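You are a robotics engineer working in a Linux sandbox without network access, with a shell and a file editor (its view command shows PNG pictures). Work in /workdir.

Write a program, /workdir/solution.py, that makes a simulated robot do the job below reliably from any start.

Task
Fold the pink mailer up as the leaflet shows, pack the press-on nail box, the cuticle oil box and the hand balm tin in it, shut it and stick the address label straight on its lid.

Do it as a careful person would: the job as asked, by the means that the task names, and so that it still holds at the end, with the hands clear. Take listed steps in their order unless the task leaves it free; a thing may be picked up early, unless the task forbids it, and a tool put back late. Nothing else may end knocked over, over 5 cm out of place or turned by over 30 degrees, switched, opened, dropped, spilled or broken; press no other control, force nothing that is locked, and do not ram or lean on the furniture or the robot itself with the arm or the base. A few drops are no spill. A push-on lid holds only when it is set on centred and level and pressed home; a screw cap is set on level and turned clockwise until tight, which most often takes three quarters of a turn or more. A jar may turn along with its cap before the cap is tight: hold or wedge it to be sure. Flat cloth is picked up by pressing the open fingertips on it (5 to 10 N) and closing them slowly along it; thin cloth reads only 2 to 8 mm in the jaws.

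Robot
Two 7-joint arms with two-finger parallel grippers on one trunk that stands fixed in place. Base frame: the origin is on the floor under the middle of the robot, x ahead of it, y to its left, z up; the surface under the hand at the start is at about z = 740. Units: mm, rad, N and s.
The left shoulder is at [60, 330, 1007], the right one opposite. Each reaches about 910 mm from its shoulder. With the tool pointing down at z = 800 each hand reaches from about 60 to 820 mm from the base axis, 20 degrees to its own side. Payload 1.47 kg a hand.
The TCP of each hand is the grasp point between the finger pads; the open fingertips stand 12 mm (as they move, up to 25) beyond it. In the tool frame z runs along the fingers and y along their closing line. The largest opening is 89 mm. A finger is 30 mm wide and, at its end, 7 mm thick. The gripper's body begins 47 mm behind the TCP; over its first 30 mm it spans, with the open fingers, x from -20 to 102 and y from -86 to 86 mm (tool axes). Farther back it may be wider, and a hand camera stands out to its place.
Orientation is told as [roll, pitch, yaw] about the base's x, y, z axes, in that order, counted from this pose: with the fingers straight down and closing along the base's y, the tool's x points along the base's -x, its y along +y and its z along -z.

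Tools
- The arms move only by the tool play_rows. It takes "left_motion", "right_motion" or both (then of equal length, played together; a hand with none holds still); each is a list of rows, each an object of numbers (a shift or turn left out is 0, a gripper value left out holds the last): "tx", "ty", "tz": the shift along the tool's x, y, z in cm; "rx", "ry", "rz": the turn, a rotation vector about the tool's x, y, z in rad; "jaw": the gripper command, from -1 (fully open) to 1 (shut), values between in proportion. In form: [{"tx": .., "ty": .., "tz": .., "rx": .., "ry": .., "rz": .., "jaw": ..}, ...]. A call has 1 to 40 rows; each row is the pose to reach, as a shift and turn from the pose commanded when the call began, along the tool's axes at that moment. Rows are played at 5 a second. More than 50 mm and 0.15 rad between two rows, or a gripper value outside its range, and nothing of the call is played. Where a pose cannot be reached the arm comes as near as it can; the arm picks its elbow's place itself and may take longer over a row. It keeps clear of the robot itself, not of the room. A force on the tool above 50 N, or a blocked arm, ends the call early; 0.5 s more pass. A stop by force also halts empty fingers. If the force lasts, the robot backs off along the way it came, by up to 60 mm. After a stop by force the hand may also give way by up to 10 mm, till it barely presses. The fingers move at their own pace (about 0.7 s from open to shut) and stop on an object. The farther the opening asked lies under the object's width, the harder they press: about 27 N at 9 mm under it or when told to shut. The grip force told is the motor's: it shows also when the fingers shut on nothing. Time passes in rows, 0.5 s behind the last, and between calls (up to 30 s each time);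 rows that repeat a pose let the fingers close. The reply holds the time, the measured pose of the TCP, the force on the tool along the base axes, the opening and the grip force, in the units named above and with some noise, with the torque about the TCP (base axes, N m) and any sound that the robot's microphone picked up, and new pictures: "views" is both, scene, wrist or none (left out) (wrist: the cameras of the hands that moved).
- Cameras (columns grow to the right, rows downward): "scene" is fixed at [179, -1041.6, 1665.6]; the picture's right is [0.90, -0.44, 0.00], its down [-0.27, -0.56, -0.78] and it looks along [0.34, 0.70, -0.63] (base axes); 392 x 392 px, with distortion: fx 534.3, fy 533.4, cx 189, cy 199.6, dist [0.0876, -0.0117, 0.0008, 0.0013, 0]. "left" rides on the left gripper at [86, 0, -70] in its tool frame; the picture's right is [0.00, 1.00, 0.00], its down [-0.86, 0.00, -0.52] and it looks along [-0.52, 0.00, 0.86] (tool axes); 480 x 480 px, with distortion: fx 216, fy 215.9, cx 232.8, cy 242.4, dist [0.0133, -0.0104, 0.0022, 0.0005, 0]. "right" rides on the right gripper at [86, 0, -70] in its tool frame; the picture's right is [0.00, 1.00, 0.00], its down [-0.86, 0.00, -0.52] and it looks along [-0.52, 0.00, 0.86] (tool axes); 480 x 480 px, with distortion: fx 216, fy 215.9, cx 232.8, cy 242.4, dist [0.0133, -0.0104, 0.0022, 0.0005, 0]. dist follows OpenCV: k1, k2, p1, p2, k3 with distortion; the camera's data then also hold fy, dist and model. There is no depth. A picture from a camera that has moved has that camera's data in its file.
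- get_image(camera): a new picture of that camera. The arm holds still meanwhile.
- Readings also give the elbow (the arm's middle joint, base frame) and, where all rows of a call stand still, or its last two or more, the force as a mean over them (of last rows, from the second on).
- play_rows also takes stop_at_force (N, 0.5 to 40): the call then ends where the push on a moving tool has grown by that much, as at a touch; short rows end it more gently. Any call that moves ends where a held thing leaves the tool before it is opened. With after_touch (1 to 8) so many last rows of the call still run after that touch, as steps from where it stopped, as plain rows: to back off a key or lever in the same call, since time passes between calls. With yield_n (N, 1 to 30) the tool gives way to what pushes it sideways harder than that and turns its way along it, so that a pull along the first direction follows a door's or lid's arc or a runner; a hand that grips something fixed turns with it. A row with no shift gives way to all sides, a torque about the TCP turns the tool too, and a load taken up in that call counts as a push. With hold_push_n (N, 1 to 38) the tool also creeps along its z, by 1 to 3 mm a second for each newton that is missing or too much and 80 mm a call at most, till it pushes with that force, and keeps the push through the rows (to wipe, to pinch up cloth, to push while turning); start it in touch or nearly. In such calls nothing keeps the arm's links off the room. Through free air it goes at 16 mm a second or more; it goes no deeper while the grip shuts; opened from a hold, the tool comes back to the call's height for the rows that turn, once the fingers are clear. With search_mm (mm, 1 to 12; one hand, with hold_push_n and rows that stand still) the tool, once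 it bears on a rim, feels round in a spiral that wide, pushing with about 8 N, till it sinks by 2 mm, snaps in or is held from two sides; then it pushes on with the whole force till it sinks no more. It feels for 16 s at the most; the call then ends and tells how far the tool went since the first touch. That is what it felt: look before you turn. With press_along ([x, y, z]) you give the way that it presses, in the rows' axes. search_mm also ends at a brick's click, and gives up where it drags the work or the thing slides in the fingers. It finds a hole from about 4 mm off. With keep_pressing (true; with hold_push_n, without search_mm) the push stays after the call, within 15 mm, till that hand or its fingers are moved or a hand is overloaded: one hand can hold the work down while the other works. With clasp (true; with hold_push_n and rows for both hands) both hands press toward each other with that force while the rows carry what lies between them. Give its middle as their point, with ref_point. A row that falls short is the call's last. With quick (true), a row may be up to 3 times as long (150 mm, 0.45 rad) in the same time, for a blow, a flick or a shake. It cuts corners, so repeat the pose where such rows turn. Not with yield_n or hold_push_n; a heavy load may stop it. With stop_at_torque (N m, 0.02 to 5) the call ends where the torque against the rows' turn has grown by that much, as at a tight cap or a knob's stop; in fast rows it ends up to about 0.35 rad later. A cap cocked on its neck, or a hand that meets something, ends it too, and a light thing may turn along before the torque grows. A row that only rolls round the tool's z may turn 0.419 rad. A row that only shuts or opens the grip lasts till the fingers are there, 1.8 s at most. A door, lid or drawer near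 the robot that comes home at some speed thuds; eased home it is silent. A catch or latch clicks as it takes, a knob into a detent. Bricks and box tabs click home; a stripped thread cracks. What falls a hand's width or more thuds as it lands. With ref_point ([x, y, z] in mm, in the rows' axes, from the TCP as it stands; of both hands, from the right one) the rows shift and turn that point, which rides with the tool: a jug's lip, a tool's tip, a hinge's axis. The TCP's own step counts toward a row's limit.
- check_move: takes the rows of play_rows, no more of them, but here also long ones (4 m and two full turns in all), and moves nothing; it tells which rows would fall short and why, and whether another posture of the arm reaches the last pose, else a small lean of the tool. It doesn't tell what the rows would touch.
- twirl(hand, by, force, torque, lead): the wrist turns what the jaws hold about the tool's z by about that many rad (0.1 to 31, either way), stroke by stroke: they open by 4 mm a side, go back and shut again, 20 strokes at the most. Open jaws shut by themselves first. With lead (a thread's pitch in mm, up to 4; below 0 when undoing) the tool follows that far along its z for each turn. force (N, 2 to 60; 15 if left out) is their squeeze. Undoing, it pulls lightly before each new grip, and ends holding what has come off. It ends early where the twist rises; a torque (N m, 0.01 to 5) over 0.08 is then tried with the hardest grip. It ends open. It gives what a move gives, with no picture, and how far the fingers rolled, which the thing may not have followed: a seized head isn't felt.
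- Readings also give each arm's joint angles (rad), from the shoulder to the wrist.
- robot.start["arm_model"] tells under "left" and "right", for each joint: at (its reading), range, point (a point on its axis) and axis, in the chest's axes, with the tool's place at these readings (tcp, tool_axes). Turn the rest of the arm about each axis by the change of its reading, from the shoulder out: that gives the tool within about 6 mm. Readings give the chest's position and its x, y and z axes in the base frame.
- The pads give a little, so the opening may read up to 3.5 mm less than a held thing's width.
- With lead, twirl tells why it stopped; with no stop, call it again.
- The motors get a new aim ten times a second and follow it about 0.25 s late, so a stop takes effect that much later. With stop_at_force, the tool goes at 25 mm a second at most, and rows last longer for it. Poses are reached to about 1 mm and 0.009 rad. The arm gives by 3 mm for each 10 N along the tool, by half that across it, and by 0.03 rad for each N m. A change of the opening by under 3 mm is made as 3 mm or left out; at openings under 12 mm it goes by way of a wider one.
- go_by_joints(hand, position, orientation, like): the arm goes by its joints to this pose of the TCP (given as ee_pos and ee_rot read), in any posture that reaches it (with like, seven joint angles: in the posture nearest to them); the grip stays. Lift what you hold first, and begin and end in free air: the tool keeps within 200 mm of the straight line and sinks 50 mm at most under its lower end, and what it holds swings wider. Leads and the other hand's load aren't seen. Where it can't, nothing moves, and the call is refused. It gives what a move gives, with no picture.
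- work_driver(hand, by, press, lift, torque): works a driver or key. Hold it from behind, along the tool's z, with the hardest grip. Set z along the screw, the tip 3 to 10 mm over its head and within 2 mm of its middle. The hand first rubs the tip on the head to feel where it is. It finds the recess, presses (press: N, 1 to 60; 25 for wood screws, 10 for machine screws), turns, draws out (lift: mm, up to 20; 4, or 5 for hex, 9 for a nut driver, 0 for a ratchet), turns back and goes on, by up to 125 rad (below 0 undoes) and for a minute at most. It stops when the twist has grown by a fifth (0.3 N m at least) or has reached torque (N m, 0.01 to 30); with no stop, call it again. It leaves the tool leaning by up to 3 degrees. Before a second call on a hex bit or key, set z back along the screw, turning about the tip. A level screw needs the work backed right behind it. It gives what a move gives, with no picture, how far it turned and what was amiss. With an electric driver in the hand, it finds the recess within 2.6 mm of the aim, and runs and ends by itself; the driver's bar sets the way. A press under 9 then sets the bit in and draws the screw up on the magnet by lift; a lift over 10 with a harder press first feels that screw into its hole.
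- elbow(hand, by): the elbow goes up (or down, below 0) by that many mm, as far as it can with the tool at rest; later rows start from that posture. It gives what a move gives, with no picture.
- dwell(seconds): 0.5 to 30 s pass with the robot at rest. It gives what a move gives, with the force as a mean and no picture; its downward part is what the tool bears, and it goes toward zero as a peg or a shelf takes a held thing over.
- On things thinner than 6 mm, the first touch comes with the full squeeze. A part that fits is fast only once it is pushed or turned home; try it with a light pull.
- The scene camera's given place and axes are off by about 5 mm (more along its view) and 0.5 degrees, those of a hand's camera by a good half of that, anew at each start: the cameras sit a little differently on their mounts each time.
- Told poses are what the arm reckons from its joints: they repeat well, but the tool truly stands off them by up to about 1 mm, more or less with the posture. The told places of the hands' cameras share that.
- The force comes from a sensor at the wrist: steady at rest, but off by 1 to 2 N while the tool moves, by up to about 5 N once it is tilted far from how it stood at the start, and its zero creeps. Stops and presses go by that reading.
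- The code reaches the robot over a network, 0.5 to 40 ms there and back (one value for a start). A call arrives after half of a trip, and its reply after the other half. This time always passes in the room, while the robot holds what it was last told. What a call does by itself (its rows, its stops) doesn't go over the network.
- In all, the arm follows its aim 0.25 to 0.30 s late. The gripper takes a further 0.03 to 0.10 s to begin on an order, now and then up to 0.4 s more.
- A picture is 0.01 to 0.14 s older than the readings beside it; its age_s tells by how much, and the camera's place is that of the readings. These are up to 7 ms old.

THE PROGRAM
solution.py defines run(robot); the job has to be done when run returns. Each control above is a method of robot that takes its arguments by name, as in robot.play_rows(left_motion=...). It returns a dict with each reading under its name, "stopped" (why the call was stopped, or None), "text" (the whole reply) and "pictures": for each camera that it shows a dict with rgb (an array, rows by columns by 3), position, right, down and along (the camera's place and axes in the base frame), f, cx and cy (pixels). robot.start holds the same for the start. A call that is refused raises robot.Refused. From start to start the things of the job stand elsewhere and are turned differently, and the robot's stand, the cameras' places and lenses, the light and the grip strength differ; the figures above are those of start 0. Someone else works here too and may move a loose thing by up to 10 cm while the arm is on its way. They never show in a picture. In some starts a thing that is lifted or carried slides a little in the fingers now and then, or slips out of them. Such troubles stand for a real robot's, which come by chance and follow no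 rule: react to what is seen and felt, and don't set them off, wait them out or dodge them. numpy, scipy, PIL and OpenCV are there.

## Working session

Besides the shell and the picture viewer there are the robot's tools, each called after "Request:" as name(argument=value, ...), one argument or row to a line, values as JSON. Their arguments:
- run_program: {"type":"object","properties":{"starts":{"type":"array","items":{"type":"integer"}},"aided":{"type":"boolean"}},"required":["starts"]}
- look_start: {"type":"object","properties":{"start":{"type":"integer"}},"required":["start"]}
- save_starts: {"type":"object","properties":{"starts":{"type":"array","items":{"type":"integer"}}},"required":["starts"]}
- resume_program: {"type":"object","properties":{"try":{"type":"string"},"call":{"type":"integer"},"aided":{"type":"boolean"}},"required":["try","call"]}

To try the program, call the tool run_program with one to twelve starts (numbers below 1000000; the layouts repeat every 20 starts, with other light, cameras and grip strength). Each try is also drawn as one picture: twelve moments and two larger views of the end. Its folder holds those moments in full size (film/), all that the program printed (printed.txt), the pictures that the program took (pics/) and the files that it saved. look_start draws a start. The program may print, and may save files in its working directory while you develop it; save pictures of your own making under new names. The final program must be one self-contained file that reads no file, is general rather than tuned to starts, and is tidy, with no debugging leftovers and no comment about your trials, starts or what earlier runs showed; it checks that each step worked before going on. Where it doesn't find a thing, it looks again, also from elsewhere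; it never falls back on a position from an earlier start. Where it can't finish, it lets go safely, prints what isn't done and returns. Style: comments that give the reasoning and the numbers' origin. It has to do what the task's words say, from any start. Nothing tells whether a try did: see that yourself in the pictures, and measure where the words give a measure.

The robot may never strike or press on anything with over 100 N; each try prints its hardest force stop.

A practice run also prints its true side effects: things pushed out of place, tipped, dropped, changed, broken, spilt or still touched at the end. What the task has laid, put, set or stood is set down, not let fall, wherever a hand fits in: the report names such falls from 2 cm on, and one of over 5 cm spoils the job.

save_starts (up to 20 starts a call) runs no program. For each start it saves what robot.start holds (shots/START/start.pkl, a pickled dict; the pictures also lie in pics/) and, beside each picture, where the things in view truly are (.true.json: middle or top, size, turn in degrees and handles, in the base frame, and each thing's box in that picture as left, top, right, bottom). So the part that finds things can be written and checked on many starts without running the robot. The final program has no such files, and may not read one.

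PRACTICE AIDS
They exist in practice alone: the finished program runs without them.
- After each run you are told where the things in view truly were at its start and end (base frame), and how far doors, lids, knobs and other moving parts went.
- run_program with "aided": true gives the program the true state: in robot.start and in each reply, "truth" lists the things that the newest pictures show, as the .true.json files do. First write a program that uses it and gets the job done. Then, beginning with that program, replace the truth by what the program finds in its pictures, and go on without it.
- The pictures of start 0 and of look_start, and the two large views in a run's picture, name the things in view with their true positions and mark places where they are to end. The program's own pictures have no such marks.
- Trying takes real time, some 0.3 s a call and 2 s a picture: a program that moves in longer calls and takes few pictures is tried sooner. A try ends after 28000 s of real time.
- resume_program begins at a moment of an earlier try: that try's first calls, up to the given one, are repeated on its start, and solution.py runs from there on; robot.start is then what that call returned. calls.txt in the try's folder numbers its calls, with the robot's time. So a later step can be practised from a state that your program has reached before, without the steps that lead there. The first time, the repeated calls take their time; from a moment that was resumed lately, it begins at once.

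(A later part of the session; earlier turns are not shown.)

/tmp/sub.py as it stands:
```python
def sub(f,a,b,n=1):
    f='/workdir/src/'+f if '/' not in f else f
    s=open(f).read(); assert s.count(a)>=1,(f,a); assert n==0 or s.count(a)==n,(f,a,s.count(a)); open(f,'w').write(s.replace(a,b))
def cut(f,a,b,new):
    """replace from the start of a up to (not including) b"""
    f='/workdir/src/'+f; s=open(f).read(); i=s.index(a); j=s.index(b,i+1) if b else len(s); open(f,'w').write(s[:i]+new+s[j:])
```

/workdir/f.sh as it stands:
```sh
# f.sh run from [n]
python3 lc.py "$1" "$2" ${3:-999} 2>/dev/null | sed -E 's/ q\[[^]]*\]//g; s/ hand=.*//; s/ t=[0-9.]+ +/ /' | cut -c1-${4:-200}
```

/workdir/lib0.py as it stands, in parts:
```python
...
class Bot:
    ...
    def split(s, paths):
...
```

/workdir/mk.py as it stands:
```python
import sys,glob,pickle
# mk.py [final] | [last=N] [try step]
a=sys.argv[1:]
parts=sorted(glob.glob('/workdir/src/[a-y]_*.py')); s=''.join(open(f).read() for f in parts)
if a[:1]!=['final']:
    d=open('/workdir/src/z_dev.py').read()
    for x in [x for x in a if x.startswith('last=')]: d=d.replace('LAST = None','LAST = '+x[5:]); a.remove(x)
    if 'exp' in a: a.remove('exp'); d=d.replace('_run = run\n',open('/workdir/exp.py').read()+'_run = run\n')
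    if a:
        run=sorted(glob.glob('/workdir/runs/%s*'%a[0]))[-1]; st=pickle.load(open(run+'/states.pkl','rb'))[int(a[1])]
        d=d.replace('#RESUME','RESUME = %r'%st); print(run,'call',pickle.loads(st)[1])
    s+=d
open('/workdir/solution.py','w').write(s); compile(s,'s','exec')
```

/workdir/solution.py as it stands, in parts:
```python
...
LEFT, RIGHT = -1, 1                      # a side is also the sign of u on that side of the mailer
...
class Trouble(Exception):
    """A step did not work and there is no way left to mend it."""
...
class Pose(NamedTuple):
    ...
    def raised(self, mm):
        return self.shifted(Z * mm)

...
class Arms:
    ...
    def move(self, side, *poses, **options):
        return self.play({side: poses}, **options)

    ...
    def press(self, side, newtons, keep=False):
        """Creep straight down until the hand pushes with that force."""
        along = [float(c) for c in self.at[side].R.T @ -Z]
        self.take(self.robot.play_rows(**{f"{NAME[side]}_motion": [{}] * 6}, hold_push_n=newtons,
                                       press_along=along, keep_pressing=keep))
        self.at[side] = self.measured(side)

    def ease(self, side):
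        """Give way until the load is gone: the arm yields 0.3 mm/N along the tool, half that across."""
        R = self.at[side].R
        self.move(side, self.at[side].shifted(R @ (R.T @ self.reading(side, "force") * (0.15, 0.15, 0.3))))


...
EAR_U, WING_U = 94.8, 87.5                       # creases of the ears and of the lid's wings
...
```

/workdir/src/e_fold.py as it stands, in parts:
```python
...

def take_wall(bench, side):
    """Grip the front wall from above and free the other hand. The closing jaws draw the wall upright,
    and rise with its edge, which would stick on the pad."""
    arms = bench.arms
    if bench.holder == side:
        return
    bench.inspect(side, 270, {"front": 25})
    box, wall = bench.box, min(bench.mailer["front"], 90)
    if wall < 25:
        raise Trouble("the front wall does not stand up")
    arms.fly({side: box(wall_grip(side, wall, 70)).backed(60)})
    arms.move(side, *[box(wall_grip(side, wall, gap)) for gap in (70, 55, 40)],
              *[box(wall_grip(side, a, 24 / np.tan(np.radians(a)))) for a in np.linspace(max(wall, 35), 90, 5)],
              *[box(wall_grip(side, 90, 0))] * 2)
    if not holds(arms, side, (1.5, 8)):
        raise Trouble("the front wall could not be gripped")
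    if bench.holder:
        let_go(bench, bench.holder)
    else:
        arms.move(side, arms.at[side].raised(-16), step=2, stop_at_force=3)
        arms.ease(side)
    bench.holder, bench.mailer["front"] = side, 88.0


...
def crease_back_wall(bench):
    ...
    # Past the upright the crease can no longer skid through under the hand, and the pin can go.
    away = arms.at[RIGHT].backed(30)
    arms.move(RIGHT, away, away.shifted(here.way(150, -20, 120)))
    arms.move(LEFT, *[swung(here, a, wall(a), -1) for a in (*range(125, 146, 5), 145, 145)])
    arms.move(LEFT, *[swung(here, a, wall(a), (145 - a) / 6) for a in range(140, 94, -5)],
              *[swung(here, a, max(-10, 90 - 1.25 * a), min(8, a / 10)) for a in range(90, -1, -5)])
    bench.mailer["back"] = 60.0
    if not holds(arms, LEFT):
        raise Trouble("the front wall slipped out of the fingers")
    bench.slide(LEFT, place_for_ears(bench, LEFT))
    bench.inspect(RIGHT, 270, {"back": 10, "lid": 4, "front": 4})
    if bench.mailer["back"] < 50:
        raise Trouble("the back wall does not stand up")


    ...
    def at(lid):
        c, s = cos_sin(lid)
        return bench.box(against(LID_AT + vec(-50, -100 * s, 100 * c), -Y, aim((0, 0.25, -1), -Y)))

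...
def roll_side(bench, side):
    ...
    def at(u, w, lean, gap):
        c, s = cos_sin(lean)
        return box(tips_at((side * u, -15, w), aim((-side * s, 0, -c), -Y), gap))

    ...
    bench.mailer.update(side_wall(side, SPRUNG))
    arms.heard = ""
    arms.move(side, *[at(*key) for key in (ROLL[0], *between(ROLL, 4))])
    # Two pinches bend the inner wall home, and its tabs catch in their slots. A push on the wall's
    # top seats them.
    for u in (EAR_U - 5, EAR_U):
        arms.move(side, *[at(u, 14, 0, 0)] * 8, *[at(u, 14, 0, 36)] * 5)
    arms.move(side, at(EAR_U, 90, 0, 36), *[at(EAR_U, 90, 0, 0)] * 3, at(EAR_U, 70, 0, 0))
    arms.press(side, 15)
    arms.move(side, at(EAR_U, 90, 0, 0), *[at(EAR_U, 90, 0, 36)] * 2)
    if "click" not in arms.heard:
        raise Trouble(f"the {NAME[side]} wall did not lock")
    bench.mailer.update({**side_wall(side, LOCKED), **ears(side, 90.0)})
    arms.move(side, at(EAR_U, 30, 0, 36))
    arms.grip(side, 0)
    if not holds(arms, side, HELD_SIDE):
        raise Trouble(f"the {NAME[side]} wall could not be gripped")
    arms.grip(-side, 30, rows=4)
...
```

```bash
cd /workdir && sh f.sh 079_117 "==== STEP 5" 75 230 | grep -v picture
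```

```text
==== STEP 5 roll the left side wall call 99
ROOM [449.9 -80.  740.4]
#100 slide:761 l8   |l[391 -39 800] F[0 0 2] w2.8/18 |r[431 -196 950] F[0 0 0] w88.8/0 T BW=55.1 FW=83.1 LBE=80.5 LFE=84.0 RBE=83.1 RFE=83.6 (450 -80 748 -90 6)
#101 square_walls:1037/inspect/fly r3   |r[430 -314 950] F[0 0 0] w88.8/0 T FW=83.2
FIT pink mailer agree 408 like 0.98 [0.96, 0.99] x=450.0 y=-80.7 yaw=-89.8 back=49.7 lid=6.9 front=87.9 ERR [-0.  -0.7  0.2]
#104 square_walls:1047/fly r5   |r[527 -178 855] F[1 0 1] w30.0/0 T BW=55.2 L=6.6
#105 square_walls:1048 r7   |r[504 -176 803] F[0 0 1] w2.8/18 T BW=54.9 FW=83.5 RBE=89.6
#106 square_walls:1051 r7   |l[390 -39 799] F[1 1 -1] w2.8/18 |r[467 -175 787] F[1 0 1] w2.8/18 T BW=92.3 FW=84.4 LBE=80.4 RBE=89.8 (450 -79 748 -90 5)
#107 square_walls:1052 r5   |r[481 -175 797] F[-1 0 1] w2.8/18 T BW=77.4 FW=83.4 (450 -80 748 -90 6)
#108 square_walls:1053/grip r4   |r[481 -175 797] F[0 0 0] w26.0/0 T BW=68.2 RBE=83.2
#109 square_walls:1054 r6   |r[455 -175 795] F[1 0 0] w3.2/18 T BW=67.4 RBE=89.7 RFE=89.7
#110 square_walls:1057 r17 push=38  |l[392 -37 796] F[4 0 -7] w3.2/18 |r[458 -170 768] F[-1 -2 35] w4.0/18 T BW=84.7 FW=89.3 RBE=90.9 RFE=91.1 ROW=3.5 (452 -75 747 -89 3)
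#111 square_walls:1063 r13 push=35  |r[461 -170 769] F[-7 -5 39] w4.4/18 T BW=84.4 FW=88.3 RBE=91.1 RFE=91.3 ROW=3.3 (452 -75 748 -89 3)
#112 ease:284 r1   |l[391 -38 799] F[1 2 -2] w3.2/18 |r[460 -171 770] F[2 1 14] w4.4/19 T BW=84.1 FW=87.9 RBE=91.0 ROW=3.2 (451 -76 748 -89 3)
#113 let_go:886/grip l4   |l[390 -39 799] F[1 0 0] w24.8/0 |r[459 -171 769] F[1 2 11] w3.2/18 T BW=83.2 FW=86.4 LFE=83.9 RBE=89.9 RFE=90.1 (451 -76 741 -89 0)
#114 let_go:887 l2   |l[390 -14 866] F[0 0 0] w24.8/0 T FW=86.3
#115 square_walls:1070/inspect/hover/fly l6   |l[418 210 996] F[0 0 0] w88.8/0 T BW=83.1
#116 square_walls:1070/inspect/hover/turn:261 go_by_joints 
#117 square_walls:1070/inspect/fly l4   |l[430 59 950] F[0 0 0] w88.8/0 T RBE=89.7 RFE=89.9
FIT pink mailer agree 465 like 0.99 [0.99, 1.0] x=451.2 y=-75.5 yaw=-89.1 back=87.2 lid=-7.4 ERR [ 0.2  1.5 -0.1]
#120 lean_lid_back:1083/fly l4   |l[458 -25 950] F[0 0 0] w0.0/17 T RBE=89.6 RFE=89.8
#121 lean_lid_back:1084 l17   |l[462 -25 920] F[0 0 0] w0.0/17 T L=-1.7
#122 roll_side:1100/inspect/fly l4   |l[428 64 951] F[1 0 0] w88.8/0
FIT pink mailer agree 471 like 0.99 [0.99, 0.99] x=450.7 y=-75.4 yaw=-89.0 back=84.2 lid=-5.0 front=87.9 ERR [-0.3  1.6 -0. ]
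#125 roll_side:1107/fly l7   |l[431 203 848] F[1 1 1] w0.0/17 T (451 -77 741 -90 0)
#126 roll_side:1111 l5r5   |l[432 151 766] F[1 8 1] w0.0/17 |r[459 -177 769] F[-2 -8 15] w3.2/18 T LIW=-25.0 LOW=28.0 LWT=-15.0 RBE=90.1 RFE=90.1 (453 -82 741 -90 0)
#127 roll_side:1113 l29   |l[432 119 836] F[2 1 0] w0.0/17 |r[459 -176 769] F[0 -5 14] w3.2/18 T BW=83.3 LIW=9.2 LOW=47.2 LWT=39.9 RBE=91.5 RFE=91.4
#128 roll_side:1116 l25   |l[434 10 781] F[0 -1 2] w28.4/0 T LBE=89.3 LFE=89.4 LIW=79.0 LOW=88.8 LWT=84.4 RBE=91.6 RFE=91.5 (453 -81 741 -90 0)
#129 roll_side:1120 l13   |l[434 14 779] F[0 0 0] w35.6/0 |r[459 -174 769] F[0 -1 12] w3.2/18 T LBE=89.5 LFE=89.5 LIW=107.4 LOW=89.8 LWT=71.6 RBE=91.5 RFE=91.4 (452 -80 741 -90 0)
#130 roll_side:1120 l13   |l[434 19 778] F[0 0 0] w35.2/0 |r[459 -173 769] F[1 2 11] w3.2/18 T LIW=107.0 LWT=72.0 RBE=91.3 RFE=91.2 (452 -78 741 -90 0)
#131 roll_side:1121 l6   |l[433 20 835] F[0 0 0] w0.0/15 T LIW=106.9
#132 roll_side:1122/press l6 push=15 keepFalse  |l[434 18 826] F[-3 4 15] w0.0/15 T LBE=90.6 LFE=90.5 LIW=100.4 LOW=90.5 LWT=78.7
#133 roll_side:1123 l3   |l[434 20 848] F[0 0 0] w36.0/0 T LBE=89.5 LFE=89.5 LIW=101.3 LOW=89.6 LWT=77.8
TROUBLE the left wall did not lock
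#136 clear_hands:720/grip l4   |l[434 20 848] F[0 0 1] w58.0/0
#137 clear_hands:721 l2   |l[434 20 918] F[0 0 0] w58.0/0 T BW=83.4
#138 clear_hands:722/hover/fly l5   |l[416 215 995] F[0 0 0] w88.8/0
#139 clear_hands:722/hover/turn:261 go_by_joints 
#140 clear_hands:720/grip r4   |r[459 -173 769] F[0 -1 2] w24.8/0 T BW=83.3 FW=83.1 LIW=101.5 RBE=83.3 RFE=83.7 (452 -76 741 -90 0)
#141 clear_hands:721 r2   |r[464 -174 833] F[0 0 0] w24.8/0 T (451 -76 741 -90 0)
#142 clear_hands:722/hover/fly r6   |r[425 -364 995] F[0 1 0] w88.8/0 T LFE=89.8 LWT=77.7
#143 clear_hands:722/hover/turn:261 go_by_joints 
FIT pink mailer agree 630 like 0.96 [0.95, 0.97] x=448.5 y=-74.4 yaw=-89.2 lid=-4.6 ERR [-2.5  1.6  0.8]
==== STEP 5 roll the left side wall call 147
==== STEP 6 roll the right side wall call 147
#148 take_side:875/inspect/hover/fly l1  
#149 take_side:875/inspect/hover/turn:261 go_by_joints 
#150 take_side:875/inspect/fly l4   |l[426 65 951] F[0 0 0] w88.8/0 T LBE=89.6
FIT pink mailer agree 729 like 0.99 [0.99, 0.96] x=450.4 y=-74.0 yaw=-89.7 lid=-3.9 ERR [-0.6  2.   0.3]
#153 take_side:877/fly l4   |l[434 21 864] F[0 0 1] w36.0/0
#154 take_side:878 l2   |l[434 21 795] F[0 0 1] w36.0/0
#155 take_side:879/grip l5   |l[434 21 795] F[0 0 0] w9.6/21 T FW=83.2 LBE=89.5 LFE=89.6 LIW=102.4 LOW=89.7 LWT=77.9 RFE=83.6 (451 -74 742 -90 0)
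ROOM [449.9  40.  740.4]
#156 slide:761 l8   |l[435 135 795] F[0 0 0] w9.6/21 T LFE=89.5 LIW=102.7 LWT=77.6 (452 40 742 -90 0)
#157 roll_side:1100/inspect/hover/fly r3   |r[420 -250 996] F[0 0 0] w88.8/0 T BW=83.4 LIW=102.6 LWT=77.7
#158 roll_side:1100/inspect/hover/turn:261 go_by_joints 
#159 roll_side:1100/inspect/fly r4   |r[431 -102 951] F[1 0 0] w88.8/0
FIT pink mailer agree 420 like 0.99 [0.99, 0.98] x=451.8 y=40.0 yaw=-89.6 back=83.5 lid=-2.4 front=86.4 ERR [-0.2  0.   0.4]
#162 roll_side:1107/fly r7   |r[438 -239 847] F[1 2 1] w0.0/18 T LIW=102.9 LWT=77.4 (452 39 742 -90 0)
#163 roll_side:1111 r5l5   |r[439 -184 767] F[1 1 1] w0.0/17 T LIW=103.0 LWT=77.3 RIW=5.2 ROW=11.6 RWT=6.0 (451 39 742 -90 0)
#164 roll_side:1113 r29   |r[437 -154 836] F[1 3 1] w0.0/17 T LIW=103.6 LWT=76.7 RIW=9.6 ROW=47.3 RWT=41.5 (452 39 742 -90 0)
#165 roll_side:1116 r25  !! stopped in row 22 (right hand): the held thing left the tool |r[438 -47 789] F[0 0 0] w30.0/2 T LIW=103.8 LOW=89.8 LWT=76.5 RBE=89.4 RFE=89.7 RIW=61.5 ROW=89.2 RWT=88.4 (452 40 742 -90 0)
#166 roll_side:1116 r4   |r[437 -46 782] F[0 -1 3] w30.0/2 T LOW=89.9 RFE=89.6 RIW=65.9 ROW=89.1 RWT=89.0 (452 40 741 -90 0)
#167 roll_side:1120 r13   |r[437 -49 779] F[0 2 0] w36.4/1 T LIW=103.9 LOW=89.7 LWT=76.4 RBE=89.3 RFE=89.2 RIW=73.5 ROW=88.5 RWT=82.6 (452 39 742 -90 0)
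#168 roll_side:1120 r13   |r[437 -55 779] F[0 0 0] w36.4/0 T LIW=104.0 LWT=76.3 RBE=89.5 RFE=89.5 RIW=106.0 ROW=89.7 RWT=73.0 (452 40 742 -90 0)
#169 roll_side:1121 r6   |r[437 -54 835] F[0 0 0] w0.0/16 T LIW=104.1 LWT=76.2 RIW=105.7 RWT=73.3
#170 roll_side:1122/press r6 push=15 keepFalse !! heard: click, click |r[437 -53 827] F[-4 -3 15] w0.0/15 T RBE=90.8 RFE=91.0 RIW=99.3 ROW=90.5 RWT=79.9 (452 40 741 -90 0)
#171 roll_side:1123 r3   |r[438 -57 848] F[0 0 0] w36.0/0 T LOW=89.8 RFE=89.5 RIW=99.0 ROW=89.6 RWT=80.2 (452 40 742 -90 0)
#172 roll_side:1127 r2   |r[437 -54 795] F[0 0 0] w36.0/0 T RBE=89.5
#173 roll_side:1128/grip r5   |r[437 -55 794] F[0 -1 0] w9.6/21 T LBE=89.6 LFE=89.6 LOW=89.9 LWT=76.1 RBE=89.6 RFE=89.6 RIW=99.7 ROW=90.0 RWT=80.7
#174 roll_side:1131/grip l4   |l[435 135 795] F[1 0 0] w29.6/0 T LBE=89.5 LFE=89.5 LIW=103.2 LOW=89.7 LWT=75.9 ROW=89.9 (451 40 742 -90 0)
#175 roll_side:1132 l2   |l[435 135 879] F[0 0 0] w29.6/0 T FW=85.8
==== STEP 7 set the tray in place call 175
ROOM [449.9 -60.  740.4]
#176 slide:761 r7   |r[434 -154 796] F[0 0 0] w9.6/20 T BW=86.7 FW=85.9 RBE=89.5 RFE=89.5 ROW=89.7 (449 -59 742 -90 0)
```

```bash
cd /workdir && sh f.sh 079_117 "==== STEP 2" 62 200 | grep -v picture | grep -v "^FIT\|^ROOM\|go_by" | tail -48
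```

```text
==== STEP 2 raise the back wall call 42
#45 slide:761 l6   |l[342 61 796] F[1 0 1] w3.2/5 |r[432 -268 995] F[0 0 0] w88.8/0 T FW=88.8 (401 21 742 -90 0)
#46 crease_back_wall:955 l5   |l[356 61 846] F[0 0 0] w3.2/5 T BW=2.3 FW=80.8 (412 21 781 -90 11)
#47 pin:893/fly r8   |r[588 -50 811] F[0 1 1] w0.0/12 T BW=2.7 FW=80.3 L=2.3 (411 21 780 -90 11)
#48 pin:894 r1   |r[588 -50 775] F[1 0 2] w0.0/13 T BW=5.2 FW=76.1 L=7.2 TF=3.2 (410 21 775 -90 16)
#49 pin:895/press r6 push=25 keepTrue  |l[356 62 846] F[3 1 -2] w3.6/5 |r[587 -49 770] F[-9 -5 25] w0.0/15 T BW=6.9 FW=71.6 L=11.9 (410 21 773 -90 19)
#50 crease_back_wall:957 l19   |l[535 61 900] F[1 1 7] w3.6/5 |r[589 -49 770] F[-5 -3 24] w0.0/15 T BW=115.1 FW=-8.2 (493 21 795 -91 116)
#51 crease_back_wall:960 r6   |r[574 -210 902] F[0 1 1] w0.0/13 T BW=115.8 FW=-9.6 L=3.8 (494 21 795 -91 116)
#52 crease_back_wall:961 l7   |l[586 61 856] F[1 1 3] w2.8/18 T BW=136.0 FW=-22.3 L=9.1 (513 22 785 -91 145)
#53 crease_back_wall:962 l30   |l[344 61 797] F[0 0 1] w3.2/18 T BW=59.3 FW=86.8 (401 19 747 -91 5)
#54 slide:761 l8   |l[394 -40 797] F[1 1 1] w2.8/18 T BW=59.4 FW=86.9 L=6.8 (451 -81 747 -90 5)
#55 crease_back_wall:968/inspect/fly r4   |r[430 -220 950] F[0 0 0] w88.8/0 T FW=86.8 (450 -81 747 -90 5)
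==== STEP 3 fold the left ears in call 57
#58 take_wall:852/<lambda>:1689/inspect/fly r1   T FW=86.9 (450 -81 747 -91 5)
#61 take_wall:856/fly r4   |r[391 -137 850] F[0 1 0] w70.0/0 T (450 -81 747 -90 5)
#62 take_wall:857 r11   |l[393 -40 797] F[-2 1 2] w3.2/19 |r[392 -119 799] F[3 1 0] w3.2/18 T BW=59.5 FW=85.9 (450 -81 747 -91 5)
#63 let_go:886/grip l4   |l[394 -39 796] F[0 1 0] w24.8/0 |r[392 -118 800] F[0 1 1] w2.8/18 T FW=84.1 (451 -81 747 -90 6)
#64 let_go:887 l2   |l[396 -14 861] F[1 0 0] w24.8/0
#65 slide:761 r3   T FW=83.7 (451 -81 748 -90 6)
#66 fold_ears:1001/<lambda>:1689/inspect/hover/fly l6   |l[420 211 995] F[0 0 0] w88.4/0 T (450 -81 748 -90 6)
#68 fold_ears:1001/<lambda>:1689/inspect/fly l4   |l[430 60 951] F[0 0 0] w88.8/0 T (451 -81 748 -90 6)
#71 fold_ears:1014/fly l4   |l[364 48 857] F[0 0 0] w0.0/17 T (450 -81 748 -90 6)
#72 fold_ears:1015 l26   |l[419 47 847] F[0 0 0] w0.0/17 T BW=59.7 FW=84.1 LFE=84.2 (450 -81 747 -90 5)
#73 fold_ears:1017 l7   |l[544 69 764] F[2 1 0] w0.0/16 T BW=59.8 FW=83.8 LBE=4.3 LFE=84.1 (451 -81 748 -91 6)
#74 fold_ears:1018 l25   |l[466 81 854] F[1 0 0] w0.0/16 T FW=83.9 LBE=80.7 (451 -81 747 -90 6)
#75 fold_ears:1021/<lambda>:1689/inspect/fly l5   |l[431 156 950] F[0 0 0] w88.8/0 T BW=56.4 LBE=80.6
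EARS -1 [0.945, 0.933]
==== STEP 4 fold the right ears in call 77
#78 take_wall:852/<lambda>:1689/inspect/hover/fly l2   |l[422 212 996] F[0 0 0] w88.8/0
#80 take_wall:852/<lambda>:1689/inspect/fly l4   |l[432 61 950] F[0 0 0] w88.8/0 T FW=83.8 (451 -81 748 -90 6)
#83 take_wall:856/fly l4   |l[388 -22 850] F[0 0 0] w70.0/0 T FW=83.9 (451 -81 747 -90 6)
#84 take_wall:857 l11   |l[392 -40 799] F[0 1 0] w2.8/18 T BW=56.5 FW=84.0 (451 -81 748 -90 6)
#85 let_go:886/grip r4   |r[391 -119 800] F[0 1 1] w24.8/0 T FW=83.5
#86 let_go:887 r2   |r[391 -143 865] F[0 1 1] w24.8/0 T FW=83.6
#87 slide:761 l8   |l[391 80 800] F[0 0 1] w3.2/18 T BW=56.6 FW=83.3 (450 39 748 -90 6)
#88 fold_ears:1001/<lambda>:1689/inspect/hover/fly r4   |r[420 -249 995] F[0 0 0] w88.8/0 T FW=83.2 L=6.7 (450 38 748 -90 6)
#90 fold_ears:1001/<lambda>:1689/inspect/fly r4   |r[430 -100 950] F[0 0 0] w88.8/0
#93 fold_ears:1014/fly r4   |r[364 -89 856] F[0 1 1] w0.0/17
#94 fold_ears:1015 r26   |r[419 -88 847] F[0 1 0] w0.0/17 T FW=83.4 RFE=83.7
#95 fold_ears:1017 r7   |r[545 -110 762] F[1 0 3] w0.0/18 T FW=83.3 LBE=80.5 LFE=84.0 RBE=5.3
#96 fold_ears:1018 r25   |r[469 -122 854] F[1 1 1] w0.0/17 T FW=83.4 RBE=83.2
#97 fold_ears:1021/<lambda>:1689/inspect/fly r5   |r[431 -197 950] F[0 0 0] w88.8/0 T BW=55.0
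EARS 1 [0.99, 0.953]
==== STEP 5 roll the left side wall call 99
#100 slide:761 l8   |l[391 -39 800] F[0 0 2] w2.8/18 T BW=55.1 FW=83.1 RBE=83.1 RFE=83.6 (450 -80 748 -90 6)
#101 square_walls:1037/inspect/fly r3   |r[430 -314 950] F[0 0 0] w88.8/0 T FW=83.2
```

```bash
cd /workdir && for d in runs/07[3489]_*; do echo -n "$(basename $d | sed 's/_start/_/') "; awk '/==== STEP 5/{f=1} f&&/ T \(/{print $2,$3,$4,$5,$6; exit}' $d/log.txt; done | awk '{printf "%s z%s t%s | ", $1,$4,$6} NR%6==0{print ""}'
```

```text
073_40 z742 t1) | 073_47 z743 t1) | 073_49 z743 t1) | 073_50 z743 t1) | 073_51 z742 t1) | 073_52 z742 t1) | 
073_54 z743 t1) | 073_55 z742 t1) | 073_57 z742 t1) | 073_58 z742 t1) | 073_59 z-132 t-91 | 074_62 z742 t1) | 
074_63 z742 t1) | 074_64 z742 t1) | 074_65 z747 t5) | 074_66 z742 t1) | 074_68 z742 t0) | 074_70 z743 t1) | 
074_73 z742 t1) | 074_76 z742 t1) | 074_79 z742 t1) | 074_81 z742 t1) | 078_100 z743 t1) | 078_101 z743 t1) | 
078_104 z743 t1) | 078_83 z743 t1) | 078_85 z742 t1) | 078_87 z743 t1) | 078_88 z742 t1) | 078_90 z743 t1) | 
078_92 z742 t1) | 078_96 z742 t1) | 078_98 z743 t1) | 078_99 z742 t1) | 079_106 z743 t1) | 079_109 z743 t1) | 
079_111 z743 t1) | 079_113 z742 t1) | 079_114 z746 t4) | 079_115 z743 t1) | 079_117 z748 t6) | 079_122 z742 t1) | 
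079_83 z743 t1) | 079_87 z742 t1) | 079_90 z742 t1) | 079_92 z742 t1) | 
```

```bash
cd /workdir && sh f.sh 079_83 "==== STEP 9" 70 190 | grep -v picture | grep -v "^ROOM\|go_by" | head -62
```

```text
==== STEP 9 fold the lid's flaps call 236
#237 crease_lid:1392/hover/fly l4   |l[421 256 995] F[0 0 0] w88.4/0 |r[426 -275 950] F[0 0 0] w88.8/0 T RBE=89.5 RFE=89.5 RIW=90.6 ROW=89.5 RWT=88.7 (448 -37 741 -90 0)
#239 crease_lid:1393/inspect/fly r3   |r[428 -174 949] F[0 0 0] w88.8/0 T BW=89.2 FW=89.3
FIT pink mailer agree 606 like 0.98 [0.98, 0.96] x=447.8 y=-35.1 yaw=-90.3 back=88.8 lid=-1.2 ERR [-0.2  1.9 -0.3]
#242 hold_lid:1343/fly l6   |l[511 119 932] F[0 0 0] w40.3/0 T LBE=89.5 LIW=92.3 LOW=89.5 LWT=87.0
#243 hold_lid:1344 l2   |l[511 56 870] F[0 1 2] w40.3/0 T LFE=89.5 (449 -38 742 -90 0)
#244 hold_lid:1345/grip l5   |l[509 55 870] F[0 2 3] w3.3/22 T BW=89.5 (448 -38 741 -90 0)
#245 fold_flap:1361 r2   |r[427 -174 1039] F[0 0 1] w88.8/0 T BW=89.6 (448 -39 742 -91 0)
#246 fold_flap:1362/fly r4   |r[536 -47 1016] F[0 0 0] w0.0/20 T BW=89.7
#247 fold_flap:1363 r32   |l[510 54 870] F[0 -1 4] w3.0/22 |r[521 -196 1028] F[0 0 0] w0.0/20 T BW=89.9 TF=76.5
#248 release_lid:1351/grip l4   |l[510 56 869] F[0 0 3] w30.0/0
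#249 release_lid:1352 l2   |l[510 118 932] F[0 0 0] w30.0/0 T (449 -39 741 -91 0)
#250 hold_lid:1343/fly l1   |l[510 108 946] F[0 0 0] w40.0/0
#251 hold_lid:1344 l2   |l[509 45 882] F[0 0 0] w40.0/0
#252 hold_lid:1345/grip l5   |l[509 44 882] F[0 0 0] w3.0/23 T (448 -39 742 -91 0)
#253 fold_wing:1374/fly r6   |r[538 -223 946] F[0 0 0] w0.0/20 T (448 -38 742 -91 0)
#254 fold_wing:1375 r24   |r[482 -214 935] F[0 0 0] w0.0/20 T BW=90.0 RLW=74.7 (448 -39 742 -91 0)
#255 fold_wing:1376/fly r5   |r[536 -197 928] F[-1 0 0] w40.0/0
#256 fold_wing:1377 r19   |l[510 46 882] F[2 4 0] w3.3/22 |r[506 -118 879] F[-2 -4 0] w7.8/26 T RLW=172.0 (450 -37 742 -90 0)
#257 release_lid:1351/grip l4   |l[509 44 882] F[0 0 0] w30.0/0 |r[507 -116 878] F[0 1 0] w7.8/26 T (451 -35 741 -91 0)
#258 release_lid:1352 l2   |l[509 108 946] F[0 0 0] w30.0/0 T (451 -35 742 -91 0)
#259 fold_wing:1374/fly l2   |l[539 151 945] F[1 0 0] w0.0/21
#260 fold_wing:1375 l24   |l[484 143 935] F[0 1 0] w0.0/21 T BW=90.1 LLW=70.4 (452 -34 742 -91 0)
#261 fold_wing:1376/fly l5   |l[538 126 928] F[0 0 0] w40.0/0 T (452 -34 742 -92 0)
#262 fold_wing:1377 l19   |l[509 48 879] F[1 5 1] w7.0/15 |r[507 -118 878] F[-2 -4 1] w7.8/26 T LLW=172.0 (450 -37 741 -90 0)
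#263 crease_lid:1402 l9r9   |l[535 118 927] F[0 0 0] w45.9/0 |r[533 -190 928] F[0 0 0] w45.5/0 T LLW=91.2 RLW=103.4 TF=76.4 (455 -39 741 -90 0)
==== STEP 10 shut the lid call 263
#264 shut_lid:1457/hover/fly l7   |l[420 256 994] F[0 0 0] w88.8/0 T BW=89.9
#265 shut_lid:1458/inspect/fly r7   |r[428 -176 949] F[0 1 0] w88.8/0 T FW=89.4
FIT pink mailer agree 645 like 0.97 [0.97, 0.96] x=454.6 y=-38.0 yaw=-90.2 back=89.2 lid=-0.6 flap=77.8 wing-1=94.6 wing+1=99.1 ERR [-0.4  1.  -0.2]
#268 shut_lid:1465 r2   |r[427 -175 999] F[0 0 0] w88.8/0
#269 shut_lid:1466/fly r5   |r[508 -48 977] F[0 0 0] w74.7/0
#270 shut_lid:1468 r24   |r[437 -48 835] F[-2 0 4] w70.3/3 T BW=91.3 LLW=91.1 L=64.6 RLW=103.2 TF=111.0
#271 shut_lid:1469 r11 stop_at_force=15  |r[419 -48 820] F[-2 -1 8] w65.1/5 T FW=89.2 L=86.7 TF=92.8 (449 -39 741 -90 0)
#272 shut_lid:1474 r3  !! stopped in row 3 (right hand): the held thing left the tool |r[419 -48 831] F[0 0 0] w62.9/0
#273 shut_lid:1474 r1  
#274 lid_is_home:1442 r8   |r[420 -48 838] F[0 0 0] w0.0/22
#275 lid_is_home:1444/press r6 push=8 keepFalse  |r[420 -48 823] F[0 0 2] w0.0/21 T BW=91.2 L=90.9 TF=88.7
#276 lid_is_home:1445 r8   |r[419 -48 835] F[0 0 0] w0.0/21
#277 lid_is_home:1446 r1 stop_at_force=1.5 !! stopped in row 1 (right hand): touch |r[419 -48 823] F[0 0 1] w0.0/21 T L=91.1 TF=88.5
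#278 lid_is_home:1450 r4   |r[419 -48 829] F[0 0 0] w0.0/21
#279 lid_is_home:1451 r2   |r[420 -48 889] F[0 0 0] w0.0/20
==== STEP 11 lay the label on call 279
#280 lay_label:1555/hover/fly r7   |r[425 -328 995] F[0 0 0] w88.4/0
#281 lay_label:1556/inspect/fly l4   |l[435 102 949] F[0 1 0] w88.8/0
FIT pink mailer agree 618 like 0.98 [0.97, 0.99] x=449.6 y=-37.4 yaw=-90.0 ERR [ 0.6  1.6 -0. ]
#284 peel_label:1524/fly r16   |r[544 -316 959] F[0 0 0] w24.4/0
SEARCH address label score 0.74 moved [0. 0.] ERR [-1.7  2.5  1. ] ([553.0, -314.0, 815.0], 0)
FIT address label agree 304 like 0.98  x=552.7 y=-312.2 yaw=-61.6 ERR [-0.3  1.8 -0.6] 
#286 peel_label:1529/fly r7   |r[548 -370 902] F[0 1 1] w24.4/0
FIT address label agree 314 like 0.99 [0.99, 0.99] x=553.2 y=-312.1 z=815.5 yaw=-61.5 ERR [ 0.2  1.9 -0.5] 
#288 peel_label:1536 r5   |r[560 -413 865] F[0 0 0] w24.4/0
#289 peel_label:1537 r3 stop_at_force=8  |r[552 -379 815] F[0 0 0] w24.4/0
#290 peel_label:1540/grip r5   |r[552 -379 816] F[0 0 3] w0.4/22
#291 peel_label:1545 r36   |r[540 -356 883] F[0 0 0] w0.4/22
#292 peel_label:1547 r1   |r[540 -357 923] F[0 0 0] w0.4/22
FIT pink mailer agree 654 like 0.99  x=448.4 y=-36.2 yaw=-90.4 ERR [-0.6  2.8 -0.4]
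#294 lay_label:1560/fly r7l7   |l[448 -26 973] F[0 0 0] w59.6/0 |r[415 -113 879] F[0 1 1] w0.4/21
FIT address label agree 260 like 0.98  x=448.5 y=-54.7 yaw=-90.1 middle=24.3 free=28.9 ERR [ 0.5  5.3 -1.1] 
#296 lay_label:1574 r3l3   |l[448 -16 895] F[0 0 0] w0.0/21 |r[414 -108 843] F[0 1 0] w0.4/22
#297 lay_label:1575 r14   |r[414 -105 829] F[0 0 0] w0.4/21 T L=91.0 TF=88.6
#298 lay_label:1576 l2   |l[447 -16 830] F[0 0 0] w0.0/21
```

```bash
cd /workdir && sh f.sh 079_83 "#297" 20 190 | grep -v picture | grep -v "^ROOM\|go_by"; echo; sh f.sh 079_87 "#28[0-9] lay_label" 20 190 | tail -12
```

```text
#297 lay_label:1575 r14   |l[448 -16 895] F[0 0 0] w0.0/21 |r[414 -105 829] F[0 0 0] w0.4/21 T FW=89.2 LWT=87.0 L=91.0 RBE=89.5 RFE=89.5 RIW=90.6 RLW=103.2 ROW=89.5 RWT=88.7 TF=88.6 (449 -39
#298 lay_label:1576 l2   |l[447 -16 830] F[0 0 0] w0.0/21 T LLW=91.1
#299 lay_label:1577/press l6 push=10 keepTrue  |l[448 -17 828] F[-2 2 11] w0.0/20 |r[415 -106 827] F[1 -2 -6] w0.7/21 T FW=89.3 LLW=91.0 L=91.1 TF=88.5 (450 -40 742 -90 0)
#300 lay_label:1579/grip r4   |r[414 -106 828] F[0 0 0] w8.1/0 T L=91.3 TF=88.2 (450 -40 741 -90 0)
#301 lay_label:1581 r5   |r[405 -131 851] F[0 0 0] w8.1/0 T BW=91.0 LIW=92.3
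#302 lay_label:1582 r4   |r[395 -161 996] F[0 0 0] w8.1/0 T BW=90.9 LBE=89.5 LFE=89.5 LOW=89.5 L=91.5 TF=88.1
#303 lay_label:1583 l8   |l[447 -16 834] F[0 0 0] w0.0/21 T L=89.8 TF=89.8
==== STEP 12 press the label down call 303
#304 rub_label:1594/fly l1   |l[449 -16 838] F[1 0 0] w0.0/21
#305 rub_label:1596 l27   |l[448 -80 837] F[0 0 0] w0.0/22 T BW=90.8 FW=89.4 L=89.5 TF=90.1 (451 -41 741 -90 0)
#306 rub_label:1596 l28   |l[448 -80 837] F[0 0 0] w35.9/0 T BW=90.9 L=89.8 TF=89.8
#307 rub_label:1597 l4   |l[449 -26 973] F[1 0 0] w59.9/0
FIT pink mailer agree 492 like 0.98  x=451.3 y=-36.8 yaw=-90.3 ERR [ 0.3  4.2 -0.3]
FIT address label agree 320 like 0.98  x=450.8 y=-57.7 yaw=-90.0 ERR [ 0.8  2.3 -0. ] 
#309 clear_hands:722/hover/fly l7   |l[424 252 994] F[0 1 0] w88.8/0
#310 clear_hands:722/hover/fly r13   |r[421 -327 995] F[0 0 0] w88.4/0
```

```bash
cd /workdir; grep -l "w0\.[0-9]/[0-9] " runs/07[1-9]*/log.txt | wc -l; for d in runs/07[1-9]_*; do awk -v d=$d '/==== STEP 11/{f=1} /==== STEP 12/{f=0} f&&/^#/{h=$0} f&&/ r \[/&&h~/peel_label:[0-9]+ |lay_label/{ if (match($0,/ r \[.*w0\.[0-9]\/[0-9] /)) print d, substr(h,1,40)}' $d/log.txt; done | head
```

```text
2
```

```bash
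cd /workdir && cat > /tmp/e2.py <<'EOF'
exec(open('/tmp/sub.py').read())
sub('e_fold.py','''def take_wall(bench, side):
''','''def set_down(arms, side):
    """Lower the held front wall by touch: its springy crease would keep the floor off the table."""
    arms.move(side, arms.at[side].raised(-20), step=2, stop_at_force=3)
    arms.ease(side)


def take_wall(bench, side):
''')
sub('e_fold.py','''        arms.move(side, arms.at[side].raised(-16), step=2, stop_at_force=3)
        arms.ease(side)
    bench.holder''','''        set_down(arms, side)
    bench.holder''')
sub('e_fold.py','''        raise Trouble("the front wall slipped out of the fingers")
''','''        raise Trouble("the front wall slipped out of the fingers")
    set_down(arms, LEFT)                                 # the wall may have slid in the fingers
''')
sub('e_fold.py','''    arms.press(side, 15)
    arms.move(side, at(EAR_U, 90, 0, 0)''','''    for newtons in (15, 25, 35):
        arms.press(side, newtons)
        if "click" in arms.heard:
            break
    arms.move(side, at(EAR_U, 90, 0, 0)''')
EOF
python3 /tmp/e2.py && python3 mk.py && python3 -m pyflakes solution.py 2>&1 | head; python3 - <<'EOF'
import glob,re,ast
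src=''.join(open(f).read() for f in sorted(glob.glob('/workdir/src/[a-y]_*.py')))
t=ast.parse(src)
names=[n.name for n in ast.walk(t) if isinstance(n,(ast.FunctionDef,ast.ClassDef))]
for n in t.body:
    if isinstance(n,ast.Assign):
        names+=[x.id for tg in n.targets for x in ast.walk(tg) if isinstance(x,ast.Name)]
print([n for n in set(names) if len(re.findall(r'\b'+n+r'\b',src))<2])
print(max(len(l) for l in src.split('\n')), len(src.split('\n')))
EOF
```

```text
python3.13: No module named pyflakes
['__call__']
121 1653
```

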